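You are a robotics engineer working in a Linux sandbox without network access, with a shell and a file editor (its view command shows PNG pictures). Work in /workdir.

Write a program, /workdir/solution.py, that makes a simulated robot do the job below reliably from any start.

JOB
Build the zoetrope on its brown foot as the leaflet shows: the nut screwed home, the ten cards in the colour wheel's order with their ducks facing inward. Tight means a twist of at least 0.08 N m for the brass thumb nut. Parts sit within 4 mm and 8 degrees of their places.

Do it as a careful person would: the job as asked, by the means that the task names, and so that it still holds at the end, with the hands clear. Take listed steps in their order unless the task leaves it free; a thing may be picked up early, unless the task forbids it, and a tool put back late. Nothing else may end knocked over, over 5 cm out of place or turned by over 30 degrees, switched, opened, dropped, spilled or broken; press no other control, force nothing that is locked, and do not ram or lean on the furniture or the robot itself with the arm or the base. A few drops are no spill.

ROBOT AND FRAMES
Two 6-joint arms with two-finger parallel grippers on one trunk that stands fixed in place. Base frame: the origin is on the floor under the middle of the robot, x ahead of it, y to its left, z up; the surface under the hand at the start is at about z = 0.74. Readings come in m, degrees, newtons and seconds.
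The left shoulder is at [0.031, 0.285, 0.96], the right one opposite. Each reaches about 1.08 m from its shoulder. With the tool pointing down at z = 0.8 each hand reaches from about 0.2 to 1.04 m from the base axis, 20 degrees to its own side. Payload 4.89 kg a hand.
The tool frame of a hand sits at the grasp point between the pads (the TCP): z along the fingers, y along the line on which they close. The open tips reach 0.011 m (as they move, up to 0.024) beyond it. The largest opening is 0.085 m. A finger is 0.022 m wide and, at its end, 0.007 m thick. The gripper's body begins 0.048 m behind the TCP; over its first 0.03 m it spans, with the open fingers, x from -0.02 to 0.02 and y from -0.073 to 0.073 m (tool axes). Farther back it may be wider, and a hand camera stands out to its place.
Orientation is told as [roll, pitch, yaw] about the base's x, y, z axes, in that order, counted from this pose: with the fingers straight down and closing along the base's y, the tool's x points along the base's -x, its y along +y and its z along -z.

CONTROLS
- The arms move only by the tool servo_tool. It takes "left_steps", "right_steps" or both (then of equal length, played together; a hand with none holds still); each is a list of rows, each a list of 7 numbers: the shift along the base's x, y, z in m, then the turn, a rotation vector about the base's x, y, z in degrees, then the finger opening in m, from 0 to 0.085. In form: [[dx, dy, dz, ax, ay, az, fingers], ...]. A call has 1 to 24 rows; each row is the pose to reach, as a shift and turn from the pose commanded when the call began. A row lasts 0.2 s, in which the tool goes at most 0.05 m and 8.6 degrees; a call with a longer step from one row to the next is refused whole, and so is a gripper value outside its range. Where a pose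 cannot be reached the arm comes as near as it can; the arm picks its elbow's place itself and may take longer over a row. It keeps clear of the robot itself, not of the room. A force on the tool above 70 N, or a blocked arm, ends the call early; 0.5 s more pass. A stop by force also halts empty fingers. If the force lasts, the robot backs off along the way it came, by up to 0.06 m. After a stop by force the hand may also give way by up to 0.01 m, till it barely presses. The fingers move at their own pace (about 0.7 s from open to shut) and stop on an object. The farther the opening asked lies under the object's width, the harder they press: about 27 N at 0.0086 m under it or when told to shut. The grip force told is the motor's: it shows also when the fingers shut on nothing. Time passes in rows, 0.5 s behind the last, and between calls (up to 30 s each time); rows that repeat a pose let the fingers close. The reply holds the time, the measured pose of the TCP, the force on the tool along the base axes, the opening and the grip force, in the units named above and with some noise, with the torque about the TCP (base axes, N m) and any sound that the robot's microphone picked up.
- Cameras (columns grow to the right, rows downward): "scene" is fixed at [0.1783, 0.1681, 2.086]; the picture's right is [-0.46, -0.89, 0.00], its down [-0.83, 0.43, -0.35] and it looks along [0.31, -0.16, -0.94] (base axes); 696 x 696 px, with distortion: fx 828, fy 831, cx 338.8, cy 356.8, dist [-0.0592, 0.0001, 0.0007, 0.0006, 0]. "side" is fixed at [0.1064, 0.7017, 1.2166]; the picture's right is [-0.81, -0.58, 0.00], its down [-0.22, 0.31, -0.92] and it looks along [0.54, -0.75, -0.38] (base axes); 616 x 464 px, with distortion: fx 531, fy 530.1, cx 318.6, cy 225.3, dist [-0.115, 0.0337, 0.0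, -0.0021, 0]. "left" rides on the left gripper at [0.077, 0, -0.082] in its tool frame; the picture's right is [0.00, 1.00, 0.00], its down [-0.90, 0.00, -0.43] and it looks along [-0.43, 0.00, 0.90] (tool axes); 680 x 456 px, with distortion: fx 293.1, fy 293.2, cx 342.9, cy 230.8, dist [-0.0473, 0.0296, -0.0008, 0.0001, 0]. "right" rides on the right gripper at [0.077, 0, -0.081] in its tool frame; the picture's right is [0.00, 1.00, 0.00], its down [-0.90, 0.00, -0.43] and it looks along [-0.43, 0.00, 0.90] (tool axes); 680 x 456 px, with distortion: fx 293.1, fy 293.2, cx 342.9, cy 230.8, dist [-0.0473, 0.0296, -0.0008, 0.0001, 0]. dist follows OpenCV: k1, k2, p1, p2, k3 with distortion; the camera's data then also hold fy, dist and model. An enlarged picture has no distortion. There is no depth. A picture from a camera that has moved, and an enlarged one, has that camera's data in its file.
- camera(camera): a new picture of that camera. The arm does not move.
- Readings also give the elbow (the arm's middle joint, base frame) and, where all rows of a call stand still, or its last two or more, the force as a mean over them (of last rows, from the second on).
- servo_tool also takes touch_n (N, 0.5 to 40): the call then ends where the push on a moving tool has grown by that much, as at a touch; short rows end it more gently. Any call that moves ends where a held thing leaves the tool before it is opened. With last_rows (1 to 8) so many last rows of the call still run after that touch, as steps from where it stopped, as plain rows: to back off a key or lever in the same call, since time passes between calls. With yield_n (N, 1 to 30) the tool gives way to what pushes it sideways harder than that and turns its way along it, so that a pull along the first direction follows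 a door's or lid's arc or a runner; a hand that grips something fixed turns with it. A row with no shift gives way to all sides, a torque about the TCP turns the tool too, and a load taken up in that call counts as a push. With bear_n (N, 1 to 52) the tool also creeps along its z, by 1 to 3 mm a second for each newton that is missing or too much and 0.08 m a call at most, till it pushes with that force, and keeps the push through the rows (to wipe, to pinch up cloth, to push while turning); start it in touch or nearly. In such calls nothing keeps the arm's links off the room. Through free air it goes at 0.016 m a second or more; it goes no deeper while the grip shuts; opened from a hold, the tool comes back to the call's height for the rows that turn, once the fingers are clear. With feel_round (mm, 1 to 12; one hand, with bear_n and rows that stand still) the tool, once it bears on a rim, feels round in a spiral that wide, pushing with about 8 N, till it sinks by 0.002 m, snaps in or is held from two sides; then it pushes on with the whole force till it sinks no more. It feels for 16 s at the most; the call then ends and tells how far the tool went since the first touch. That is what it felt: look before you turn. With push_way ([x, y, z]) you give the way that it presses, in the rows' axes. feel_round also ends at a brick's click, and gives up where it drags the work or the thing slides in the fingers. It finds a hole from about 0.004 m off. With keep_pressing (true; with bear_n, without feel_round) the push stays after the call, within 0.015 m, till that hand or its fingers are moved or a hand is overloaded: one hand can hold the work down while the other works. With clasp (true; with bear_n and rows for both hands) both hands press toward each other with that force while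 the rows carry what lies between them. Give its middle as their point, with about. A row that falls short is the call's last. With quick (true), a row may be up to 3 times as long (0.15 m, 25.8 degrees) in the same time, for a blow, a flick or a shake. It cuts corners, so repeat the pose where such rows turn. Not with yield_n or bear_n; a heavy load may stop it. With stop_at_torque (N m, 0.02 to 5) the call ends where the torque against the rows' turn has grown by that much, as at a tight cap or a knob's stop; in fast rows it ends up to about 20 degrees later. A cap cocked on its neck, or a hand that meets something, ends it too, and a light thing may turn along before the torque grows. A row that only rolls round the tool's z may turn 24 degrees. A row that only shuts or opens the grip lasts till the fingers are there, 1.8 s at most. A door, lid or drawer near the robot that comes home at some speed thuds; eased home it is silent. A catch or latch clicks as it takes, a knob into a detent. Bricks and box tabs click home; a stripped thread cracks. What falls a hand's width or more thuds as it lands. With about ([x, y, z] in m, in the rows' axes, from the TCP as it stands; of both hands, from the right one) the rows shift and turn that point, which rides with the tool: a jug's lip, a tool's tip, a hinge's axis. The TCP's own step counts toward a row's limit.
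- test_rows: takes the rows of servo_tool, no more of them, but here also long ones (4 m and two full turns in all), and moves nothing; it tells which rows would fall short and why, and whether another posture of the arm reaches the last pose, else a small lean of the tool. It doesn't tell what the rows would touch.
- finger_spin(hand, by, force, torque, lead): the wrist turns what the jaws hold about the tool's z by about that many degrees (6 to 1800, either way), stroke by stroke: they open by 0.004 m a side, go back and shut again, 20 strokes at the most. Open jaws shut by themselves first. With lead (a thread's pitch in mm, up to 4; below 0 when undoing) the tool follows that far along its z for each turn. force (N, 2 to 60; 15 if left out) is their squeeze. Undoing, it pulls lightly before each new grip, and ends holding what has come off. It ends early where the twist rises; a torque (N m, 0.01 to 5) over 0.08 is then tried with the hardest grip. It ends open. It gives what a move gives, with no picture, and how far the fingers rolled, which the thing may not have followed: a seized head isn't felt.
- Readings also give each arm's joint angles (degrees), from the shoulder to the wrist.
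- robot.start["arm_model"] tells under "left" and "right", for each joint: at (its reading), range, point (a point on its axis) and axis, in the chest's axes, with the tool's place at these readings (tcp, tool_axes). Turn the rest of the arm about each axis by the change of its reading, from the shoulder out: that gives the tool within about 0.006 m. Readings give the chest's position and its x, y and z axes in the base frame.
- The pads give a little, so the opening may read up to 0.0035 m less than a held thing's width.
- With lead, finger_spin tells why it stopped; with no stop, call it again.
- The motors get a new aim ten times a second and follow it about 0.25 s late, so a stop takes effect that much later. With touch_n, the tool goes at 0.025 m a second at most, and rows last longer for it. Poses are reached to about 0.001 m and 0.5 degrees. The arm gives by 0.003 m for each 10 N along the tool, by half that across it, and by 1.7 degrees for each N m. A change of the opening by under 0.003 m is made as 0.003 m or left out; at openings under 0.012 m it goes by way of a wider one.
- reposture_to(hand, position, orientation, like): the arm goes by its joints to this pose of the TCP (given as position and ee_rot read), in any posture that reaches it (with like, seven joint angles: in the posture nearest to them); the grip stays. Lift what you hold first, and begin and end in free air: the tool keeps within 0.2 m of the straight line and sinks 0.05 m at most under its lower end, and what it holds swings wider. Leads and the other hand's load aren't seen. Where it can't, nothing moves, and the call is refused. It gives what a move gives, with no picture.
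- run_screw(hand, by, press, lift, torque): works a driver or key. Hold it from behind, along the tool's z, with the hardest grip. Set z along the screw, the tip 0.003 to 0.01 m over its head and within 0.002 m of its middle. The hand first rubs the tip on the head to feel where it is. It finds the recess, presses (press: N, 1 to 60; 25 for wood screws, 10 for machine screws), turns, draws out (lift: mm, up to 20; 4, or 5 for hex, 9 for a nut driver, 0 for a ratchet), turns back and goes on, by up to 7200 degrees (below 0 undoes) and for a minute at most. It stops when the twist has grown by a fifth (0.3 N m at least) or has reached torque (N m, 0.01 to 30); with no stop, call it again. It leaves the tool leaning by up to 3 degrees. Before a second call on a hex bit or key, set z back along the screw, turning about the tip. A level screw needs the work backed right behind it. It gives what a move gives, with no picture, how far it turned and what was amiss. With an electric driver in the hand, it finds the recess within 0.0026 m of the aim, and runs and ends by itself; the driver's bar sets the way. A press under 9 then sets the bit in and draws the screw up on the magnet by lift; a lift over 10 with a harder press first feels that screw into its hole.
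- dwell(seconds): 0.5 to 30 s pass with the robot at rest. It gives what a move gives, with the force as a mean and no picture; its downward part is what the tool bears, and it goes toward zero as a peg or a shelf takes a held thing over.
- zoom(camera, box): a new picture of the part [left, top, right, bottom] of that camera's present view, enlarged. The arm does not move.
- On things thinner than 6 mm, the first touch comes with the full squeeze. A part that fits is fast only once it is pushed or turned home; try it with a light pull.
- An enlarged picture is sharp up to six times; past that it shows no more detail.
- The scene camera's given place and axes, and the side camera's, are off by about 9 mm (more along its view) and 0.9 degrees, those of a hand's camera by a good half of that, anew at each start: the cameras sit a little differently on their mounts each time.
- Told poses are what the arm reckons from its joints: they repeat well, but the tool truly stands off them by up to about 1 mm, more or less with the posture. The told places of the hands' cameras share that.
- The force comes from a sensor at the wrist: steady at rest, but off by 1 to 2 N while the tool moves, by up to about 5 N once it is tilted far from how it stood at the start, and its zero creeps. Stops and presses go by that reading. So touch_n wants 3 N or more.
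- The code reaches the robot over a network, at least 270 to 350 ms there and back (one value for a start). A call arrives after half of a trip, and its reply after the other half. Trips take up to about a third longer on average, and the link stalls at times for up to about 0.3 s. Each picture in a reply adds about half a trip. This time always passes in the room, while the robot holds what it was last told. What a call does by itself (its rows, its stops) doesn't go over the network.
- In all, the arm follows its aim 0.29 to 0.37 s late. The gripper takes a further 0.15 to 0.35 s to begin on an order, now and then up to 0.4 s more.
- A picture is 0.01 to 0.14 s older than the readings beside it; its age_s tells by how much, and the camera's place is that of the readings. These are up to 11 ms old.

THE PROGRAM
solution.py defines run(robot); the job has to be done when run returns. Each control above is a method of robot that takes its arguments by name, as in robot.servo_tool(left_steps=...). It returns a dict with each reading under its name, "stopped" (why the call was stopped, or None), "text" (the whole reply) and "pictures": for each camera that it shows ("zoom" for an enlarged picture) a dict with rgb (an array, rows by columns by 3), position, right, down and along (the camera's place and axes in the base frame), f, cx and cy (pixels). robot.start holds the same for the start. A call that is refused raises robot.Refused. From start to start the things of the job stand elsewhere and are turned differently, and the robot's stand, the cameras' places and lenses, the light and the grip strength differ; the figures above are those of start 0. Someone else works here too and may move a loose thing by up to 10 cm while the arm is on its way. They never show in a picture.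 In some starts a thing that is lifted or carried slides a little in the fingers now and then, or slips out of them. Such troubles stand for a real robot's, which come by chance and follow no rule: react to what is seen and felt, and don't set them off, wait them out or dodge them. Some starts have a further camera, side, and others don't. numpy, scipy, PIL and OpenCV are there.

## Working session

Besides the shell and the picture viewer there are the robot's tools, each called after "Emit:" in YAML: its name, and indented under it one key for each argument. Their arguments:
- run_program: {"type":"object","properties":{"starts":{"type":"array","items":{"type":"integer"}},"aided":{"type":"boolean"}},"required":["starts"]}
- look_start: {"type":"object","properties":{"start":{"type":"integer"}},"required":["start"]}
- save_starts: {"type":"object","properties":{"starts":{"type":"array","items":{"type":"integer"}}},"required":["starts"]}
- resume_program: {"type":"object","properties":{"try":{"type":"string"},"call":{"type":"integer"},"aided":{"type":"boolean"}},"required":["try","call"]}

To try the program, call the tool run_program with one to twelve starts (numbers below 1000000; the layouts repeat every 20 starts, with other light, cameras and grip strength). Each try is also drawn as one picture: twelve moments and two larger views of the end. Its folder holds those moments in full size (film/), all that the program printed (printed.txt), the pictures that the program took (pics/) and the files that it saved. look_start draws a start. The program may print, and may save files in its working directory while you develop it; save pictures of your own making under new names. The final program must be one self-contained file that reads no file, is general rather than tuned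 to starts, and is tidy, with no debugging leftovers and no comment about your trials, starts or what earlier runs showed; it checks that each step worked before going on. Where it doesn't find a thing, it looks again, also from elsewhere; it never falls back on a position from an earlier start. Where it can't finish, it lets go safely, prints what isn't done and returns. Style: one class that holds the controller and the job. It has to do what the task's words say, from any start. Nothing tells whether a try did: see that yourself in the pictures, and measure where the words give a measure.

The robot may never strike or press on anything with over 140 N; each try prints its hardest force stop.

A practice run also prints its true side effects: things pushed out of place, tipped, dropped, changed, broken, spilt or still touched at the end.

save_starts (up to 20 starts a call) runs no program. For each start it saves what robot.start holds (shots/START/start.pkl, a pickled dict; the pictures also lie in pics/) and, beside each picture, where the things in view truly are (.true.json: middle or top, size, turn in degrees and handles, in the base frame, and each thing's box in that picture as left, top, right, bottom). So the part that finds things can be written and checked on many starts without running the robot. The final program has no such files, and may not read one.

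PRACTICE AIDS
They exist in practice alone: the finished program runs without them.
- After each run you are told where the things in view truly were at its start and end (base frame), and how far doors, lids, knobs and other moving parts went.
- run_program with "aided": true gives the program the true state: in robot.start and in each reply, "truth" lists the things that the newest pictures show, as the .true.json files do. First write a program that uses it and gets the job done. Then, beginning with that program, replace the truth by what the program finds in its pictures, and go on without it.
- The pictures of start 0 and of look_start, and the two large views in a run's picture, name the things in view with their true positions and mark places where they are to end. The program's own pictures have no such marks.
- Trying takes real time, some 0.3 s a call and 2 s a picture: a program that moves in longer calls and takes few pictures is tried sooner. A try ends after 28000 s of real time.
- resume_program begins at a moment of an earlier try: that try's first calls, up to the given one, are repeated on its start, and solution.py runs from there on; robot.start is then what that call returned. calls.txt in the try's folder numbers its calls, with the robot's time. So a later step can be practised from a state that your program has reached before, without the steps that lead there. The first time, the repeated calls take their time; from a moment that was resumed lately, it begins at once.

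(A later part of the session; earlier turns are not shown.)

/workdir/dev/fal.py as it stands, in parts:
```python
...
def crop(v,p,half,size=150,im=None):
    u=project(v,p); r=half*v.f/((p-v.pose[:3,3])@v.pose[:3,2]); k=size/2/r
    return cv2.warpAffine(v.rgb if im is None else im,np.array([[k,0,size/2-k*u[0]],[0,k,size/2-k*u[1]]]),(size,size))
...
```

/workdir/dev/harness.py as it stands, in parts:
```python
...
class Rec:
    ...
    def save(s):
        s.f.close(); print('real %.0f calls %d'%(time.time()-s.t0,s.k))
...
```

```bash
cd /workdir; ls runs | tail -15; ls runs/044_start6073; ls runs/044_start6073/pics | tail -50; cat runs/044_start6073/printed.txt
```

```text
041_start5315
042_start4225
042_start5231
042_start5315
043_start5315
044_start6010
044_start6031
044_start6052
044_start6073
044_start6094
044_start6115
044_start6136
044_start6157
044_start6178
044_start6199
calls.txt
film
film.png
pics
printed.txt
solution.py
487_zoom.json
487_zoom.png
488_zoom.json
488_zoom.png
495_zoom.json
495_zoom.png
496_zoom.json
496_zoom.png
501_zoom.json
501_zoom.png
502_zoom.json
502_zoom.png
504_zoom.json
504_zoom.png
506_zoom.json
506_zoom.png
507_zoom.json
507_zoom.png
509_zoom.json
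509_zoom.png
510_zoom.json
510_zoom.png
515_zoom.json
515_zoom.png
516_zoom.json
516_zoom.png
520_zoom.json
520_zoom.png
521_zoom.json
521_zoom.png
523_zoom.json
523_zoom.png
525_zoom.json
525_zoom.png
526_zoom.json
526_zoom.png
529_zoom.json
529_zoom.png
530_zoom.json
530_zoom.png
535_zoom.json
535_zoom.png
536_zoom.json
536_zoom.png
540_zoom.json
540_zoom.png
541_zoom.json
541_zoom.png
543_zoom.json
543_zoom.png
Stopped: the band would not go over the cards
Not done: band
```

```bash
cd /workdir/dev; grep -n "def " src/c_job.py; tail -90 ../runs/044_start6073/calls.txt
```

```text
4:    def sweep(self):
14:    def take_stock(self):
20:    def fit_part(self, hand, view, name, point):
32:    def measure(self, hand, name, near):
43:    def circle_round(self, point, half, phase, height=0.25):
55:    def search_part(self, name, near, phase=12):
67:    def find(self, name):
88:    def look_down_axis(self, hand, height, pitch=0.0):
90:        def strain(tool):
100:    def view_spindle(self, hand):
113:    def find_spindle(self):
118:    def watch_from(self, hand):
128:    def other_cards(self):
133:    def obstacles(self, skip=None):
135:        def wall(points, top, bottom=-0.017):
138:        def post(place, radius, *heights):
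141:        def fence(corners, top):
163:    def clearance(self, hand, tool, opening, points):
174:    def plan_grip(self, name, options, hands=HANDS, best=None):
195:    def grip(self, hand, name, place, tool):
210:    def pick(self, name, caught=None):
239:    def take(self, hand, name, place, tool):
251:    def way_out(self, hand):
257:        def trouble(shift):
267:    def lift_out(self, plan, place):
280:    def bring(self, hand, held, goal, drop=0.006, tolerance=0.0004, **options):
296:    def level_goal(self, hand, position):
298:        def strain(goal):
304:    def free_spot(self, name):
311:    def lay_down(self, hand):
331:    def measure_held(self, hand, name):
346:    def put_on_spindle(self, hand, name):
348:        def underside():
351:        def go_to(height, step, **options):
381:    def height_on_spindle(self, hand, name):
398:    def mount_part(self, name):
412:    def roll(self, hand, degrees, **options):
418:    def tighten(self, hand, zero):
430:    def screw_nut(self, hand):
458:    def read_rack(self):
477:    def read_wheel(self):
488:    def name_slots(self, view, ways):
493:        def miss(first):
501:    def read_drum(self, hand):
523:    def swing(self, hand, degrees):
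530:    def leave_card(self, hand, opening=0.013):
534:    def reseat_card(self, hand, way, swing=0.0):
552:    def present_slot(self, hand, colour):
563:    def take_card(self, colour):
575:    def measure_card(self, watch, edge_on):
585:    def insert_card(self, watch, way):
611:    def set_card(self, colour, watch, way, last):
624:    def set_cards(self):
652:    def straighten_cards(self, hand):
664:    def find_card(self, colour, near):
679:    def plan_rescue(self, middle, sure):
693:    def hand_over(self):
711:    def carry_round(self, hand):
718:    def recover_card(self, colour):
744:    def measure_band(self, hand, watch, slack):
753:    def lower_band(self, hand, watch):
771:    def put_on_band(self, hand, watch):
784:    def band_in_place(self, place):
788:    def band_on_drum(self):
798:    def centre_band(self, hand, way):
812:    def set_band(self):
833:    def build(self):
851:    def clear_hands(self):
861:    def run(self):
872:def run(robot):
408 884.3 s zoom
409 885.0 s zoom
410 887.8 s servo_tool
411 889.5 s servo_tool
412 891.2 s servo_tool
413 894.4 s servo_tool
414 896.3 s servo_tool
415 898.2 s servo_tool
416 898.7 s zoom
417 901.2 s servo_tool
418 903.7 s servo_tool
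419 904.1 s zoom
420 904.7 s zoom
421 907.2 s servo_tool
422 907.5 s zoom
423 908.2 s zoom
424 911.7 s servo_tool
425 912.1 s zoom
426 916.4 s servo_tool
427 916.8 s zoom
428 920.8 s servo_tool
429 922.7 s servo_tool
430 924.6 s servo_tool
431 927.7 s servo_tool
432 928.1 s zoom
433 932.5 s servo_tool
434 932.9 s zoom
435 933.5 s zoom
436 935.8 s servo_tool
437 936.2 s zoom
438 936.9 s zoom
439 939.1 s servo_tool
440 940.8 s servo_tool
441 942.5 s servo_tool
442 944.2 s servo_tool
443 945.9 s servo_tool
444 948.0 s servo_tool
445 948.4 s zoom
446 949.0 s zoom
447 951.6 s servo_tool
448 954.4 s servo_tool
449 957.4 s servo_tool
450 957.8 s zoom
451 958.4 s zoom
452 961.9 s servo_tool
453 962.2 s zoom
454 965.8 s servo_tool
455 966.2 s zoom
456 966.9 s zoom
457 969.2 s servo_tool
458 969.7 s zoom
459 970.3 s zoom
460 972.6 s servo_tool
461 974.2 s servo_tool
462 976.0 s servo_tool
463 978.5 s servo_tool
464 978.9 s zoom
465 979.5 s zoom
466 982.1 s servo_tool
467 984.7 s servo_tool
468 987.6 s servo_tool
469 988.0 s zoom
470 988.6 s zoom
471 992.1 s servo_tool
472 992.5 s zoom
473 996.1 s servo_tool
474 996.5 s zoom
475 997.2 s zoom
476 999.5 s servo_tool
477 999.9 s zoom
478 1000.6 s zoom
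479 1002.8 s servo_tool
480 1004.5 s servo_tool
481 1006.2 s servo_tool
482 1008.9 s servo_tool
483 1009.3 s zoom
484 1009.9 s zoom
485 1012.4 s servo_tool
486 1015.1 s servo_tool
487 1018.0 s servo_tool
488 1018.5 s zoom
489 1019.1 s zoom
490 1022.6 s servo_tool
491 1023.1 s zoom
492 1026.6 s servo_tool
493 1029.3 s servo_tool
494 1031.2 s servo_tool
495 1033.5 s servo_tool
496 1035.7 s servo_tool
497 1037.9 s servo_tool
```

```bash
cd /workdir/dev; sed -n 735,875p src/c_job.py; sed -n 275,345p src/c_job.py
```

```text
                self.carry_round(plan.hand)
            if self.loaded(plan.hand) and ready and (plan.hand == "right" or self.hand_over()):
                return True
            if self.loaded(plan.hand):
                self.lay_down(plan.hand)
        raise RuntimeError(f"the {colour} card fell and could not be taken up again")

    # ------------------------------------------------------------ band

    def measure_band(self, hand, watch, slack):
        """Finds where the band sits in the fingers, by both hands' cameras."""
        view = self.look(hand)
        guess = view.tool @ self.held[hand]
        place, _, share = fit_band([view, self.close_up(other_hand(hand), watch, guess[:3, 3], 0.1)], guess, slack)
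        self.say(hand, 'band held', (six_of(inverse(guess) @ place) * [1e3, 1e3, 1e3, 57.3, 57.3, 57.3]).round(1), (place[:3, 3] * 1000).round(1), 'tilt %.1f share %.2f' % (tilt_of(place), share))  #DBG
        if share > 0.2:
            self.held[hand] = inverse(view.tool) @ place

    def lower_band(self, hand, watch):
        """Lowers the held band over the cards as far as the fingers can go; True if it is round them all."""
        goal = self.level_goal(hand, self.axis + (CARD_TOPS + 0.022) * UP)
        for _ in range(2):
            tool = goal @ inverse(self.held[hand])
            self.travel(hand, tool, tool[2, 3], settle=2, apart=0.1)
            if not self.holds(hand, "band"):
                return False
            self.measure_band(hand, watch, [0.01, 0.01, 0.01, 8, 8, 1e-3])
        if self.bring(hand, self.held[hand], shifted(goal, -0.019 * UP), touch_n=4):
            tips = apply(self.tool(hand), [[x, 0, tip_reach(0)] for x in (-0.011, 0.011)])
            room = tips[:, 2].min() - CARD_TOPS - 0.0015
            self.move(hand, shifted(self.tool(hand), -room * UP), step=0.002, touch_n=3)
        if not self.holds(hand, "band"):
            return False
        self.measure_band(hand, watch, [0.003, 0.003, 0.006, 5, 5, 1e-3])
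        return apply(self.carried(hand), circle(BAND_INNER, 0)[:, :3])[:, 2].max() < CARD_TOPS - 0.006

    def put_on_band(self, hand, watch):
        """Lets the held band down over the cards, unless it is lost on the way."""
        for _ in range(3):
            if self.lower_band(hand, watch) or not self.holds(hand, "band"):
                self.set_fingers(hand, 0.016)
                self.move(hand, self.rise(hand, 0.19), step=0.02)
                return
            self.move(hand, shifted(self.tool(hand), 0.04 * UP), step=0.01)
            self.park(hand)
            self.straighten_cards(other_hand(hand))
            watch = self.watch_from(other_hand(hand))
        raise RuntimeError("the band would not go over the cards")

    def band_in_place(self, place):
        seat = self.axis + BAND_SEAT * UP
        return place is not None and np.linalg.norm(place[:3, 3] - seat) < 0.005 and tilt_of(place) < 4

    def band_on_drum(self):
        """The band's pose if both cameras see it on the drum; else None."""
        views = [self.watch_from(hand) for hand in HANDS]
        views = [self.close_up(hand, view, self.axis + 0.08 * UP, 0.11) for hand, view in zip(HANDS, views)]
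        guesses = [pose(self.axis + height * UP) for height in (BAND_SEAT, CARD_TOPS)]
        guesses += [pose(self.axis + 0.09 * UP, lean) for lean in leanings([20])]
        place, _, share = best_of([fit_band(views, guess, [0.006, 0.006, 0.01, 6, 6, 1e-3]) for guess in guesses])
        self.say("right", 'band on drum', (place[:3, 3] * 1000).round(1), 'tilt %.1f share %.2f' % (tilt_of(place), share))  #DBG
        return place if share > 0.2 else None

    def centre_band(self, hand, way):
        """Pushes the band in where it stands out, with one finger; the other finger is then inside the cards."""
        opening = self.opening[hand] = 0.03
        height = BAND_SEAT + BAND_HEIGHT - 0.007 + tip_reach(opening)
        tool = tool_pose(self.axis + (BAND_OUTER - opening / 2) * heading(way) + height * UP, wrap(way + 90, 180))
        outside = shifted(tool, 0.007 * heading(way))
        self.travel(hand, shifted(outside, 0.06 * UP), 0.17, settle=2)
        self.look(hand)
        if self.bring(hand, np.eye(4), outside, 0.012, 0.0006, touch_n=4):
            self.move(hand, tool, step=0.001, settle=2, touch_n=3)
            self.say(hand, 'pushed', round(way), ((self.tool(hand) - tool)[:3, 3] * 1000).round(1))  #DBG
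            self.move(hand, outside, step=0.004)
        self.move(hand, self.rise(hand, 0.17), step=0.015)

    def set_band(self):
        """Puts the band on, again if it is lost or caught on the cards, and centres it."""
        self.straighten_cards("right")
        place, pushes, self.last_place = None, 0, [*self.likely["band"], self.axis][0]
        for _ in range(12):
            if self.band_in_place(place):
                self.centre_band("right", bearing(place[:3, 3] - self.axis))
                place, pushes = self.band_on_drum(), pushes + 1
            else:
                hand, place = self.pick("band", place), None
                if hand is not None:
                    self.put_on_band(hand, self.watch_from(other_hand(hand)))
                    place = self.band_on_drum()
            if not self.band_in_place(place):
                place = self.search_part("band", self.last_place)
            if self.band_in_place(place) and (pushes > 1 or np.linalg.norm((place[:3, 3] - self.axis)[:2]) < 0.0015):
                return
        raise RuntimeError("the band could not be put on")

    # ------------------------------------------------------------ the whole job

    def build(self):
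        self.set_up()
        self.read_rack()
        self.travel("right", self.within_reach("right", tool_pose([0.09, -0.2, 0.23])))
        self.survey.append(self.look("right"))
        self.take_stock()
        self.find_spindle()
        for name in PARTS:
            hand = self.mount_part(name)
            self.done.append(name)
        self.screw_nut(hand)
        self.done.append("tightening")
        self.read_wheel()
        self.set_cards()
        self.set_band()
        self.done.append("band")
        self.set_cards()

    def clear_hands(self):
        """Sets down whatever is still held and takes both hands away from the work."""
        for hand in self.board:
            if self.loaded(hand):
                self.lay_down(hand)
            elif not self.opening[hand]:
                self.set_fingers(hand, self.width(hand) + 0.012)
        for hand in self.board:
            self.park(hand)

    def run(self):
        for stage in (self.build, self.clear_hands):
            try:
                stage()
            except (RuntimeError, ValueError, cv2.error, self.robot.Refused) as trouble:
                print("Stopped:", trouble)
        missing = [step + " card" * (step in COLOURS) for step in (*PARTS, "tightening", *COLOURS, "band")
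                   if step not in self.done]
        print("Not done: " + ", ".join(missing) if missing else "The zoetrope is built.")


def run(robot):
    Zoetrope(robot).run()
            self.say(hand, 'lift', (shift * 1000).round())  #DBG
            self.move(hand, shifted(self.tool(hand), shift), step=0.005, touch_n=5)
            self.failed += [plan.tool] * (not self.loaded(hand))
        return self.loaded(hand)

    def bring(self, hand, held, goal, drop=0.006, tolerance=0.0004, **options):
        """Brings a pose that rides with the tool down to a goal in steps, each correcting what the last one missed."""
        for rest in (drop, drop / 2, 0, 0, 0):
            target = shifted(goal, rest * UP)
            here = self.tool(hand)
            miss = (target - here @ held)[:3, 3]
            if rest == 0 and np.hypot(*miss[:2]) < tolerance and abs(miss[2]) < 0.001:
                break
            wanted = target @ inverse(held)
            if np.linalg.norm(six_of(inverse(here) @ wanted)[3:]) < np.radians(0.7):
                wanted = shifted(here, miss)
            if self.move(hand, wanted, settle=2, **options):
                return False
        self.say(hand, 'brought', ((self.tool(hand) @ held - goal)[:3, 3] * 1000).round(2))  #DBG
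        return True

    def level_goal(self, hand, position):
        """A level pose there for a held round part, turned so that the arm is at ease."""
        def strain(goal):
            tool = goal @ inverse(self.held[hand])
            return 0.002 * self.twist(hand, tool) - 10 * min(self.spare_reach(hand, tool), 0.05)

        return min((pose(position, turn(yaw)) for yaw in range(0, 360, 5)), key=strain)

    def free_spot(self, name):
        """A clear place for a thing on the mat that both hands reach."""
        spots = plane_points(np.array([-0.02, 0.1, 0]), (0.1, 0.16), 0.02).reshape(-1, 3)
        room = np.linalg.norm((spots[:, None] - self.obstacles(name))[..., :2], axis=-1).min(1)
        reach = [min(self.spare_reach(hand, tool_pose(spot + 0.1 * UP)) for hand in HANDS) for spot in spots]
        return spots[(np.minimum(room, 0.11) + 2 * np.minimum(reach, 0.02)).argmax()]

    def lay_down(self, hand):
        """Sets what a hand holds on a free spot, as flat as the arm can."""
        name, held = self.load[hand], self.held[hand]
        spot, shape, options = self.free_spot(name), apply(held, shape_of(name)), []
        for lean, yaw in product(leanings([15, 30, 38, 45]), range(0, 360, 15)):
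            tool = pose(rotation=lean @ turn(yaw) @ DOWN)
            points = apply(tool, shape)
            underside = np.r_[points.mean(0)[:2], points[:, 2].min()]
            options.append((shifted(tool, spot - underside), 0.2 * askew(name, tool @ held)))
        plan = self.plan_grip(name, options, [hand])
        if plan is None:
            raise RuntimeError("there is no free spot within reach")
        if not self.travel(hand, shifted(plan.tool, 0.02 * UP), 0.21, settle=2):
            self.move(hand, shifted(plan.tool, -0.001 * UP), step=0.003, touch_n=4)
        self.say(hand, 'laid down', (spot * 1000).round())  #DBG
        self.set_fingers(hand, min(self.width(hand) + 0.016, WIDE))
        self.move(hand, self.tool(hand) @ pose([0, 0, -0.06]), step=0.012)

    # ------------------------------------------------------------ parts on the spindle

    def measure_held(self, hand, name):
        """Finds where a ring or the disc sits in the fingers now."""
        view = self.look(hand)
        guess = view.tool @ self.held[hand]
        if name == "disc":
            place, _, share = best_of([fit_disc(view, shifted(guess, -down * UP), [0.005, 0.005, 0.005, 5, 5, 20])
                                       for down in (0, 0.012)])
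        else:
            near, shifts = self.close_up(hand, view, apply(guess, PARTS[name].height * UP), 0.03), spread(0.01, 0.001)
            place, _, share = fit_ring(near, name, guess, [0.005, 0.0004, 0.005, 0.5, 10, 1e-3],
                                       raster(shifts, 0, shifts, 0, spread(20, 5), 0))
        self.say(hand, 'held', name, (six_of(inverse(guess) @ place) * [1e3, 1e3, 1e3, 57.3, 57.3, 57.3]).round(1), 'share %.2f' % share)  #DBG
        if share > 0.3:
            self.held[hand] = inverse(view.tool) @ place
```

```bash
cd /workdir/runs/044_start6073; python3 -c "
from PIL import Image, ImageDraw
import glob
fs=sorted(glob.glob('pics/*_zoom.png'))[-30:]
W=330
im=Image.new('RGB',(6*W,5*240))
for i,f in enumerate(fs):
    a=Image.open(f).convert('RGB'); a.thumbnail((W,240)); ImageDraw.Draw(a).text((3,3),f[5:8],fill='red'); im.paste(a,((i%6)*W,(i//6)*240))
im.save('/tmp/m6073.png')
"
```

```text
(no output)
```

View /tmp/m6073.png

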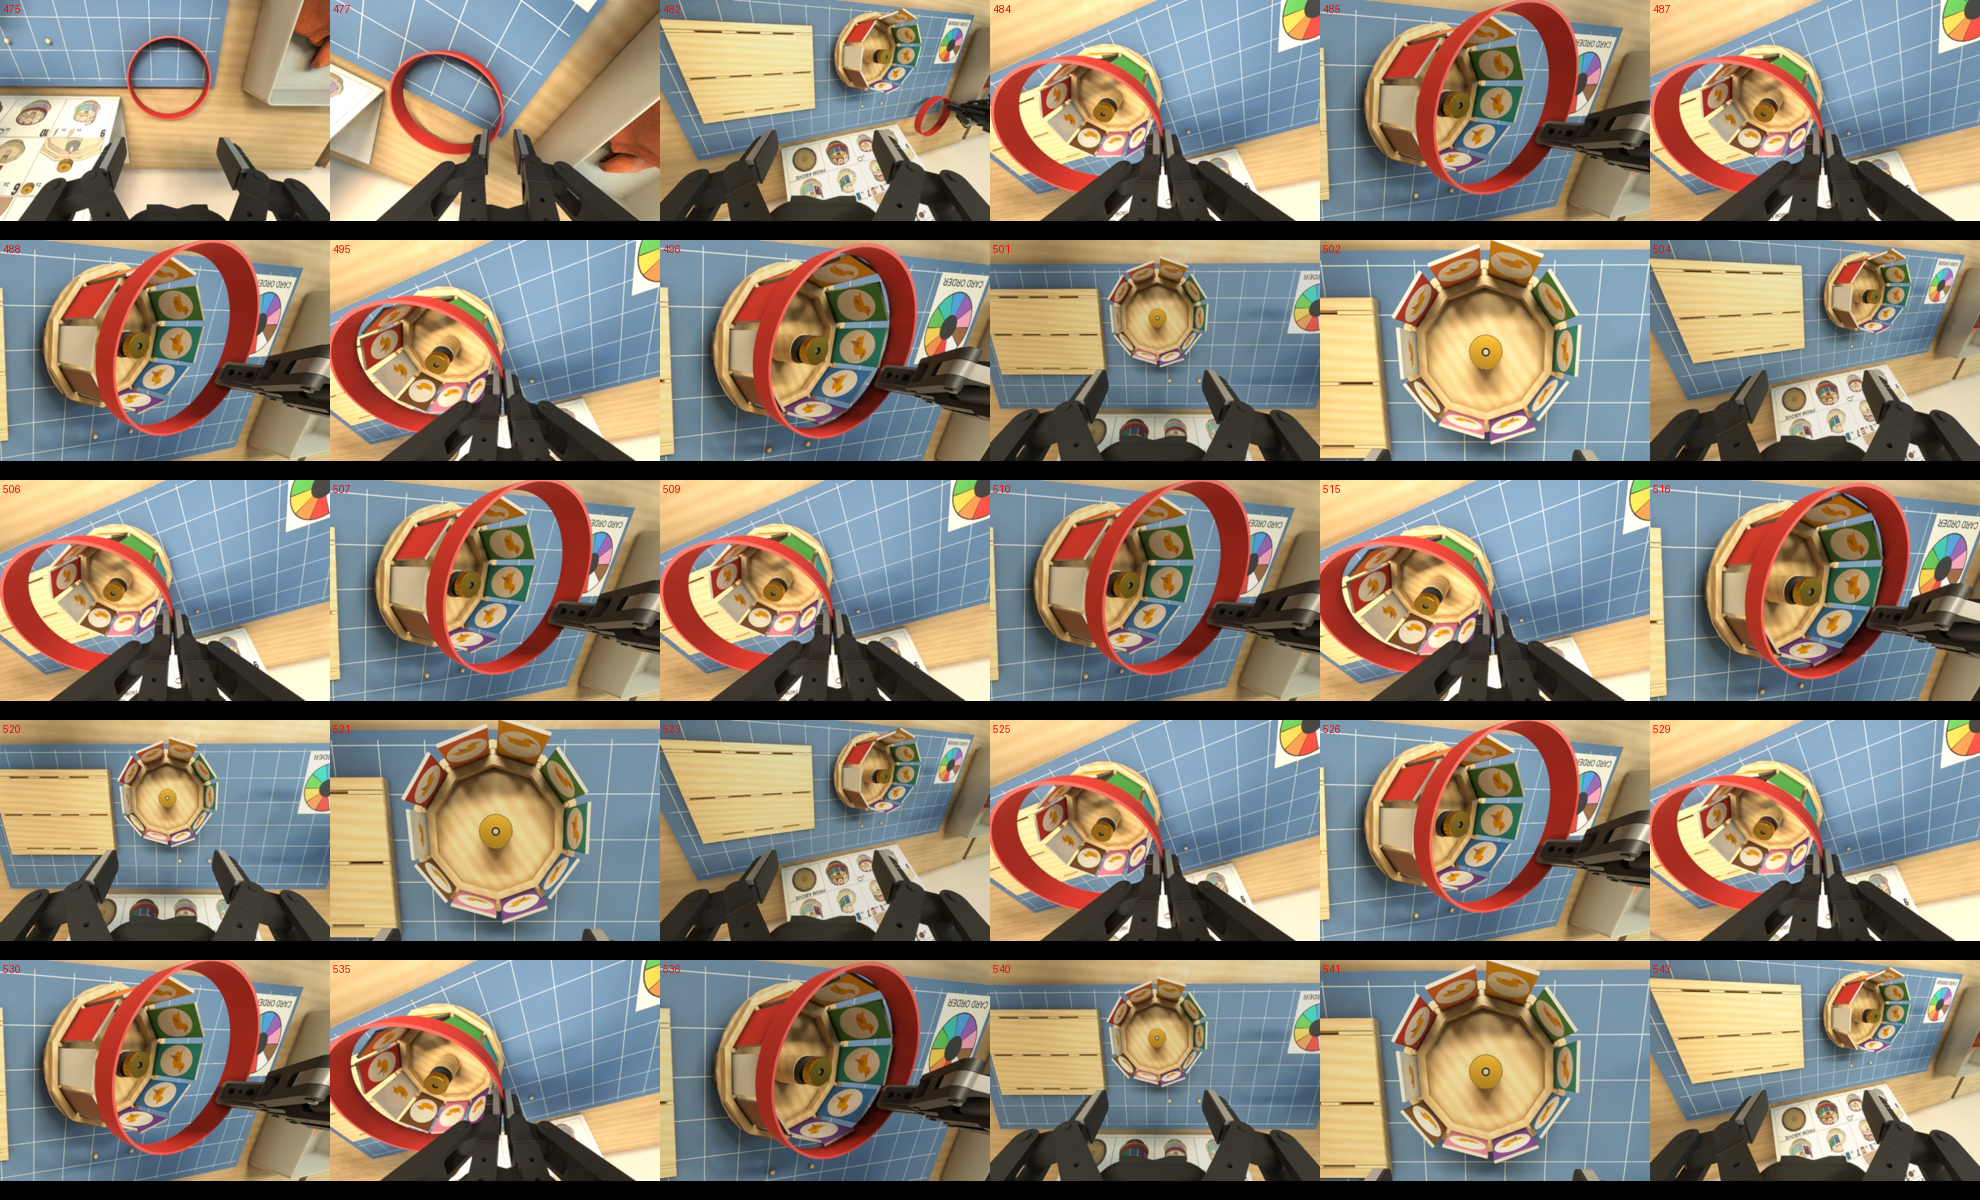

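```bash
cd /workdir/runs/044_start6073; python3 -c "
from PIL import Image, ImageDraw
import glob
ims=[Image.open(f'pics/{n}_zoom.png').convert('RGB') for n in (502,541,496,543)]
print([a.size for a in ims])
ims[3]=ims[3].crop((340,0,580,200)).resize((680,566),Image.LANCZOS)
im=Image.new('RGB',(2*700,2*570))
for i,a in enumerate(ims):
    im.paste(a,((i%2)*700,(i//2)*570))
im.save('/tmp/m6073b.png')
"; cd /workdir/dev; sed -n 456,742p src/c_job.py
```

```text
[(680, 455), (680, 455), (680, 455), (680, 455)]
    # ------------------------------------------------------------ cards

    def read_rack(self):
        """Notes which card stands where in the rack."""
        for back in (0.1, 0.085, 0.115):
            places, colours = [], []
            self.opening["right"] = WIDE
            for x, ys in RACK_ROWS.items():
                camera = np.array([x - back, RACK_CORNERS[:, 1].mean(), 0.26])
                self.travel("right", self.within_reach("right", self.viewpoint("right", camera)))
                view = self.look("right")
                places += [pose([x, y, RACK_FLOOR], turn(90)) for y in ys]
                colours += [card_colour(view, place, (0.066, 0.068, 0.07)) for place in places[len(colours):]]
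            if all(colour is not None for colour in colours):
                names, worst = name_colours(colours, 0)
                print('rack', names, round(worst, 2))  #DBG
                if worst < 0.45:
                    self.rack = dict(zip(names, places))
                    return
        raise RuntimeError("the cards were not all found in the rack")

    def read_wheel(self):
        """Notes the colours of the wheel, clockwise, once most views of it agree."""
        for phase in (0, 25, -25):
            readings = [name_colours(wheel_tones(view), 1) for view in self.circle_round(WHEEL, 0.06, phase)]
            names, worst = min(readings, key=lambda reading: reading[1])
            print('wheel', names, [(other == names, round(float(miss), 2)) for other, miss in readings])  #DBG
            if worst < 0.25 and sum(other == names for other, _ in readings) > 2:
                self.order = names
                return
        raise RuntimeError("the colour wheel could not be read")

    def name_slots(self, view, ways):
        """Of these bearings of slots, the one for the first colour: by the colours of the cards that stand."""
        seen = {way: card_colour(view, standing_card(self.axis, way, lean), (0.013, 0.015, 0.017))
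                for way, lean in self.standing.items()}

        def miss(first):
            named = [(self.order[(first - way) // 36 % 10], tone) for way, tone in seen.items()]
            return sum((colour in self.rack) + 0.1 * (colour not in self.done)
                       + (0 if tone is None else colour_miss(tone, colour, 0.8)) for colour, tone in named)

        print('   slot misses', np.sort([miss(way) for way in ways])[:3].round(2))  #DBG
        return min(ways, key=miss)

    def read_drum(self, hand):
        """Looks down into the drum and notes each colour's slot and the cards that stand in them.

        Unless the picture shows as many cards as were put in, the fingers feel for those that it leaves in doubt.
        """
        near = self.close_up(hand, self.look_down_axis(hand, 0.31, 12), self.axis + 0.09 * UP, 0.09)
        slots = cards_in_drum(near, self.axis)
        ways = [way for way, (sign, _) in slots.items() if sign > 0]
        if len(ways) != sum(colour in self.done for colour in COLOURS):
            ways = [way for way, (sign, _) in slots.items()
                    if sign > 0.3 or sign > -0.1 and self.reseat_card(hand, way)]
        self.standing = {way: slots[way][1] for way in ways}
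        if ways:
            first = self.name_slots(near, slots)
        else:
            drum = fit_disc(near, pose(self.axis + DRUM * UP, turn(min(slots))), [0.0015, 0.0015, 0.0005, 0.8, 0.8, 20])
            first = bearing(drum[0][:3, 0])
        self.slots = {colour: (first - 36 * k) % 360 for k, colour in enumerate(self.order)}
        self.done = [step for step in self.done if step not in COLOURS]
        self.done += [colour for colour, way in self.slots.items() if way in ways and colour not in self.rack]
        self.say(hand, 'standing', {c: (w, float(self.standing[w])) for c, w in self.slots.items() if w in ways})  #DBG

    def swing(self, hand, degrees):
        """Turns the drum by the card that the hand holds in it."""
        here, pivot = self.tool(hand), pose(self.axis)
        shares = (1 - np.cos(np.linspace(0, np.pi, max(11, int(abs(degrees) / 3)))[1:])) / 2
        return self.play(hand, [pivot @ pose(rotation=turn(degrees * share)) @ inverse(pivot) @ here
                                for share in (*shares, 1)])

    def leave_card(self, hand, opening=0.013):
        self.set_fingers(hand, opening)
        self.move(hand, self.tool(hand) @ pose([0, 0, -CARD_PINCH - 0.012]), step=0.012, settle=0)

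    def reseat_card(self, hand, way, swing=0.0):
        """Pinches a card in the drum, which leans it inward, and may turn the drum by it; False if none is there."""
        tools = [standing_card(self.axis, way, SEATED_LEAN) @ top_grip(0.016, yaw) for yaw in (0, 180)]
        tool = min(tools, key=lambda option: abs(tool_angles(option)[0] + swing / 2))
        self.opening[hand] = 0.024
        self.travel(hand, tool @ pose([0, 0, -0.03]), 0.17, settle=2)
        self.look(hand)
        there = not self.bring(hand, np.eye(4), tool, 0.008, 0.0006, touch_n=4)
        if not there:
            self.set_fingers(hand, 0.0)
            there = self.holds(hand, "card")
            self.say(hand, 'pinched', round(way))  #DBG
            if swing and there:
                self.move(hand, self.tool(hand) @ pose([0, 0, 0.009]), step=0.0015, touch_n=4)
                self.swing(hand, swing)
        self.leave_card(hand, 0.016)
        return there

    def present_slot(self, hand, colour):
        """Turns the drum until a card's slot is near the station; returns that slot's bearing."""
        for _ in range(6):
            off = wrap(STATION - self.slots[colour], 360 if self.standing else 36)
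            if abs(off) <= 18:
                return STATION - off
            handle = min(self.standing, key=lambda way: (way - self.slots[colour] - 1) % 360)
            self.reseat_card(hand, handle, np.clip(off, -90, 90))
            self.read_drum(hand)
        raise RuntimeError("the drum could not be turned")

    def take_card(self, colour):
        """Grips a card in the rack with the right hand."""
        place = self.rack.pop(colour)
        tool, self.last_seen[colour] = place @ top_grip(), place[:3, 3]
        self.opening["right"] = opening_for("card")
        self.travel("right", shifted(tool, 0.04 * UP), 0.155, settle=2, apart=0.15)
        self.look("right")
        if not self.grip("right", "card", place, tool):
            return False
        self.held["right"] = pose([0, 0, self.tool("right")[2, 3] - RACK_FLOOR], DOWN)
        return True

    def measure_card(self, watch, edge_on):
        """Finds where the card sits in the right hand's fingers, by a view of its face and one of its edge."""
        guess = self.carried("right")
        near = self.close_up("left", watch, apply(guess, 0.025 * UP), 0.06)
        motions = raster(spread(0.008, 0.001), 0, np.arange(-0.028, 0.01, 0.001), 0, spread(12, 2), 0)
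        place, _, share = fit_card(near, guess, motions, [0.005, 0.0002, 0.02, 0.2, 8, 0.2])
        place = fit_card_edge(edge_on, place if share > 0.4 else guess)[0]
        self.say("right", 'card', (six_of(inverse(guess) @ place) * [1e3, 1e3, 1e3, 57.3, 57.3, 57.3]).round(1), 'share %.2f' % share)  #DBG
        self.held["right"] = inverse(self.tool("right")) @ place

    def insert_card(self, watch, way):
        """Puts the right hand's card into the slot at this bearing; returns that slot, or None if the card is lost."""
        hand, guess = "right", pose(self.axis + DRUM * UP, turn(way))
        outside = shifted(slot_pose(guess, way), 0.028 * UP + 0.02 * heading(way))
        for attempt in range(6):
            if not self.move(hand, self.tool(hand) @ pose([0, 0, -0.016]), step=0.005, settle=0):
                tool = outside @ inverse(self.held[hand])
                self.travel(hand, tool, tool[2, 3] + 0.028, settle=2, apart=0.15)
            if not self.holds(hand, "card"):
                return None
            near = self.close_up(hand, self.look(hand), self.axis + (DRUM + RIM) * UP, 0.095)
            drum = fit_disc(near, guess, [0.0015, 0.0015, 0.0005, 0.8, 0.8, 20])[0]
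            self.say(hand, 'drum', (drum[:3, 3] * 1000).round(1), 'yaw %.1f tilt %.1f' % (wrap(bearing(drum[:3, 0]) - way, 36), tilt_of(drum)))  #DBG
            slot = slot_pose(drum, way)
            self.measure_card(watch, near)
            aim = slot @ pose([0, (0, 0, 0.0008, -0.0008, 0.0016, -0.0016)[attempt], 0.012])
            if self.bring(hand, self.held[hand], aim, 0.008, touch_n=4):
                self.move(hand, self.carried(hand) @ pose([0, 0, -0.0135]) @ inverse(self.held[hand]),
                          step=0.0015, touch_n=4)
            self.say(hand, 'in slot', ((inverse(slot) @ self.carried(hand))[:3, 3] * 1000).round(1))  #DBG
            if not self.holds(hand, "card"):
                return None
            if np.linalg.norm((self.carried(hand) - slot)[:3, 3]) < 0.0025:
                return slot
        raise RuntimeError("a card would not go into its slot")

    def set_card(self, colour, watch, way, last):
        """Puts the held card in and turns the next slot to the station; True if it is then seen to stand there."""
        slot = self.insert_card(watch, way)
        if slot is None:
            self.set_fingers("right", opening_for("card"))
            return False
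        stopped = not last and self.swing("right", STATION + 36 - bearing(slot[:3, 3] - self.axis))
        place = self.carried("right")
        self.leave_card("right")
        seen = card_colour(self.close_up("left", watch, place[:3, 3], 0.06), place, (0.013, 0.015, 0.017))
        print('   seen', colour, seen, None if seen is None else colour_miss(seen, colour, 0.8).round(2))  #DBG
        return not stopped and seen is not None and colour_miss(seen, colour, 0.8) < 0.3

    def set_cards(self):
        """Puts in, in the wheel's order, every card that the drum lacks; one that is hemmed in comes last."""
        waiting = []
        for _ in range(16):
            self.read_drum("right")
            rest = [colour for colour in self.order if colour not in self.done]
            if not rest:
                return
            rest = [colour for colour in rest if colour not in waiting] or rest
            way, watch = self.present_slot("right", rest[0]), None
            for colour in takewhile(rest.__contains__, self.order[self.order.index(rest[0]):]):
                if colour not in self.rack or not self.take_card(colour):
                    if not self.recover_card(colour):
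                        waiting.append(colour)
                        break
                    self.view_spindle("left")
                    self.read_drum("left")
                    way, watch = self.present_slot("left", colour), None
                watch = watch or self.watch_from("left")
                if not self.set_card(colour, watch, way, colour == rest[-1]):
                    self.say("right", 'ANOMALY', colour)  #DBG
                    self.last_seen[colour] = self.last_place
                    break
                self.done.append(colour)
                self.last_seen.pop(colour, None)
                way = STATION
        raise RuntimeError("the cards could not all be put in")

    def straighten_cards(self, hand):
        """Leans inward every card that leans out, where it would catch the band."""
        for _ in range(4):
            self.read_drum(hand)
            ways = [way for way, lean in self.standing.items() if lean > 1.2]
            for way in ways:
                self.reseat_card(hand, way)
            if not ways:
                return

    # ------------------------------------------------------------ a card that has fallen

    def find_card(self, colour, near):
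        """The pose of the middle of a card that has fallen near a place, and whether its way round is sure."""
        slots = [pose([x, y, RACK_FLOOR], turn(90)) @ CARD_MIDDLE for x, ys in RACK_ROWS.items() for y in ys]
        beside = [(0.1 * heading(way), 0.16, 12) for way in range(0, 360, 90)]
        for shift, wide, phase in ((0, 0.14, 12), (0, 0.18, -20), *beside):
            middle, views = pose(near * [1, 1, 0] + shift), []
            for half, turned, enough in ((wide, phase, 0.8), (0.07, -phase, 0.42)):
                views += self.circle_round(middle[:3, 3], half, turned)
                middle, share = search_card(views[-5:], colour, middle[:3, 3], [middle, *slots], self.other_cards())
                print('   card search', colour, (middle[:3, 3] * 1000).round(1), 'share %.2f' % share)  #DBG
                if share > enough:
                    middle, sure = right_way_round(views, colour, middle)
                    return levelled(middle), sure
        raise RuntimeError(f"the {colour} card fell and was not found")

    def plan_rescue(self, middle, sure):
        """The best hold on a fallen card, and whether it is fit for the drum or for handing over."""
        passable = edge_grips("width", middle, (90, 105, 120, 240, 255, 270), (-0.5, -0.25, 0))
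        holds = [("card", ["right"], face_grips(middle, [0], [0], [0], [0]), True), ("width", ["left"], passable, True)]
        holds = holds * sure + [(name, HANDS, edge_grips(name, middle, range(0, 360, 5), spread(1.04, 0.08)), False)
                                for name in ("width", "length")]
        holds.append(("card", HANDS, face_grips(middle, range(0, 360, 90), (0, 180), (-1, 0, 1), (-20, 0, 20)), False))
        best = None, False
        for name, hands, options, ready in holds:
            options = [(tool, cost + 3 * (not ready)) for tool, cost in options if tilt_of(tool) > STEEPEST]
            plan = self.plan_grip(name, options, hands, best[0])
            best = best if plan is best[0] else (plan, ready)
        return best

    def hand_over(self):
        """Passes the card that the left hand holds by its width to the right hand; True if that then holds it."""
        held = self.held["left"]
        lean = 45 + np.degrees(np.arcsin(held[2, 2])) / 2
        card = pose([-0.07, 0.15, 0.13], turn(-25, lean) @ turn(0 if held[2, 1] < 0 else 180))
        self.park("right")
        if not self.loaded("left") or self.travel("left", card @ inverse(held), 0.2, settle=2, apart=0):
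            return False
        card = self.carried("left")
        self.opening["right"] = 0.026
        self.travel("right", card @ top_grip(-0.03), 0.24, apart=0)
        if not self.loaded("left") or not self.grip("right", "card", card, card @ top_grip()):
            return False
        self.held["right"] = inverse(top_grip())
        self.set_fingers("left", 0.056)
        self.move("left", self.tool("left") @ pose([0, 0, -0.07]), step=0.02)
        return self.loaded("right")

    def carry_round(self, hand):
        """Takes a card that is held only by its edges to the left of the drum, without passing over the work."""
        rotation = self.tool(hand)[:3, :3]
        for y in (-0.16, 0.15):
            if self.loaded(hand):
                self.travel(hand, pose(self.axis + [-0.15, y, 0.21], rotation), 0.21, settle=0)

    def recover_card(self, colour):
        """Gets a fallen card back into the right hand, by way of a free spot and the left hand if need be.

        Returns False, and leaves it, if it lies flat between cards in the rack that leave the fingers no room.
        """
        self.last_place = self.last_seen.get(colour, self.axis)
        for _ in range(20):
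            middle, sure = self.find_card(colour, self.last_place)
            plan, ready = self.plan_rescue(middle, sure)
            if plan is None:
                break
            self.last_place = self.last_seen[colour] = middle[:3, 3]
            among = any(np.linalg.norm((place - middle)[:2, 3]) < 0.07 for place in self.rack.values())
            if among and plan.room < 0 and abs(middle[2, 1]) > 0.999:
                self.say("right", 'WAITS', colour)  #DBG
                return False
            if self.lift_out(plan, middle @ inverse(CARD_MIDDLE)) and plan.name != "card" and middle[1, 3] < 0:
                self.carry_round(plan.hand)
            if self.loaded(plan.hand) and ready and (plan.hand == "right" or self.hand_over()):
                return True
            if self.loaded(plan.hand):
                self.lay_down(plan.hand)
        raise RuntimeError(f"the {colour} card fell and could not be taken up again")

    # ------------------------------------------------------------ band
```

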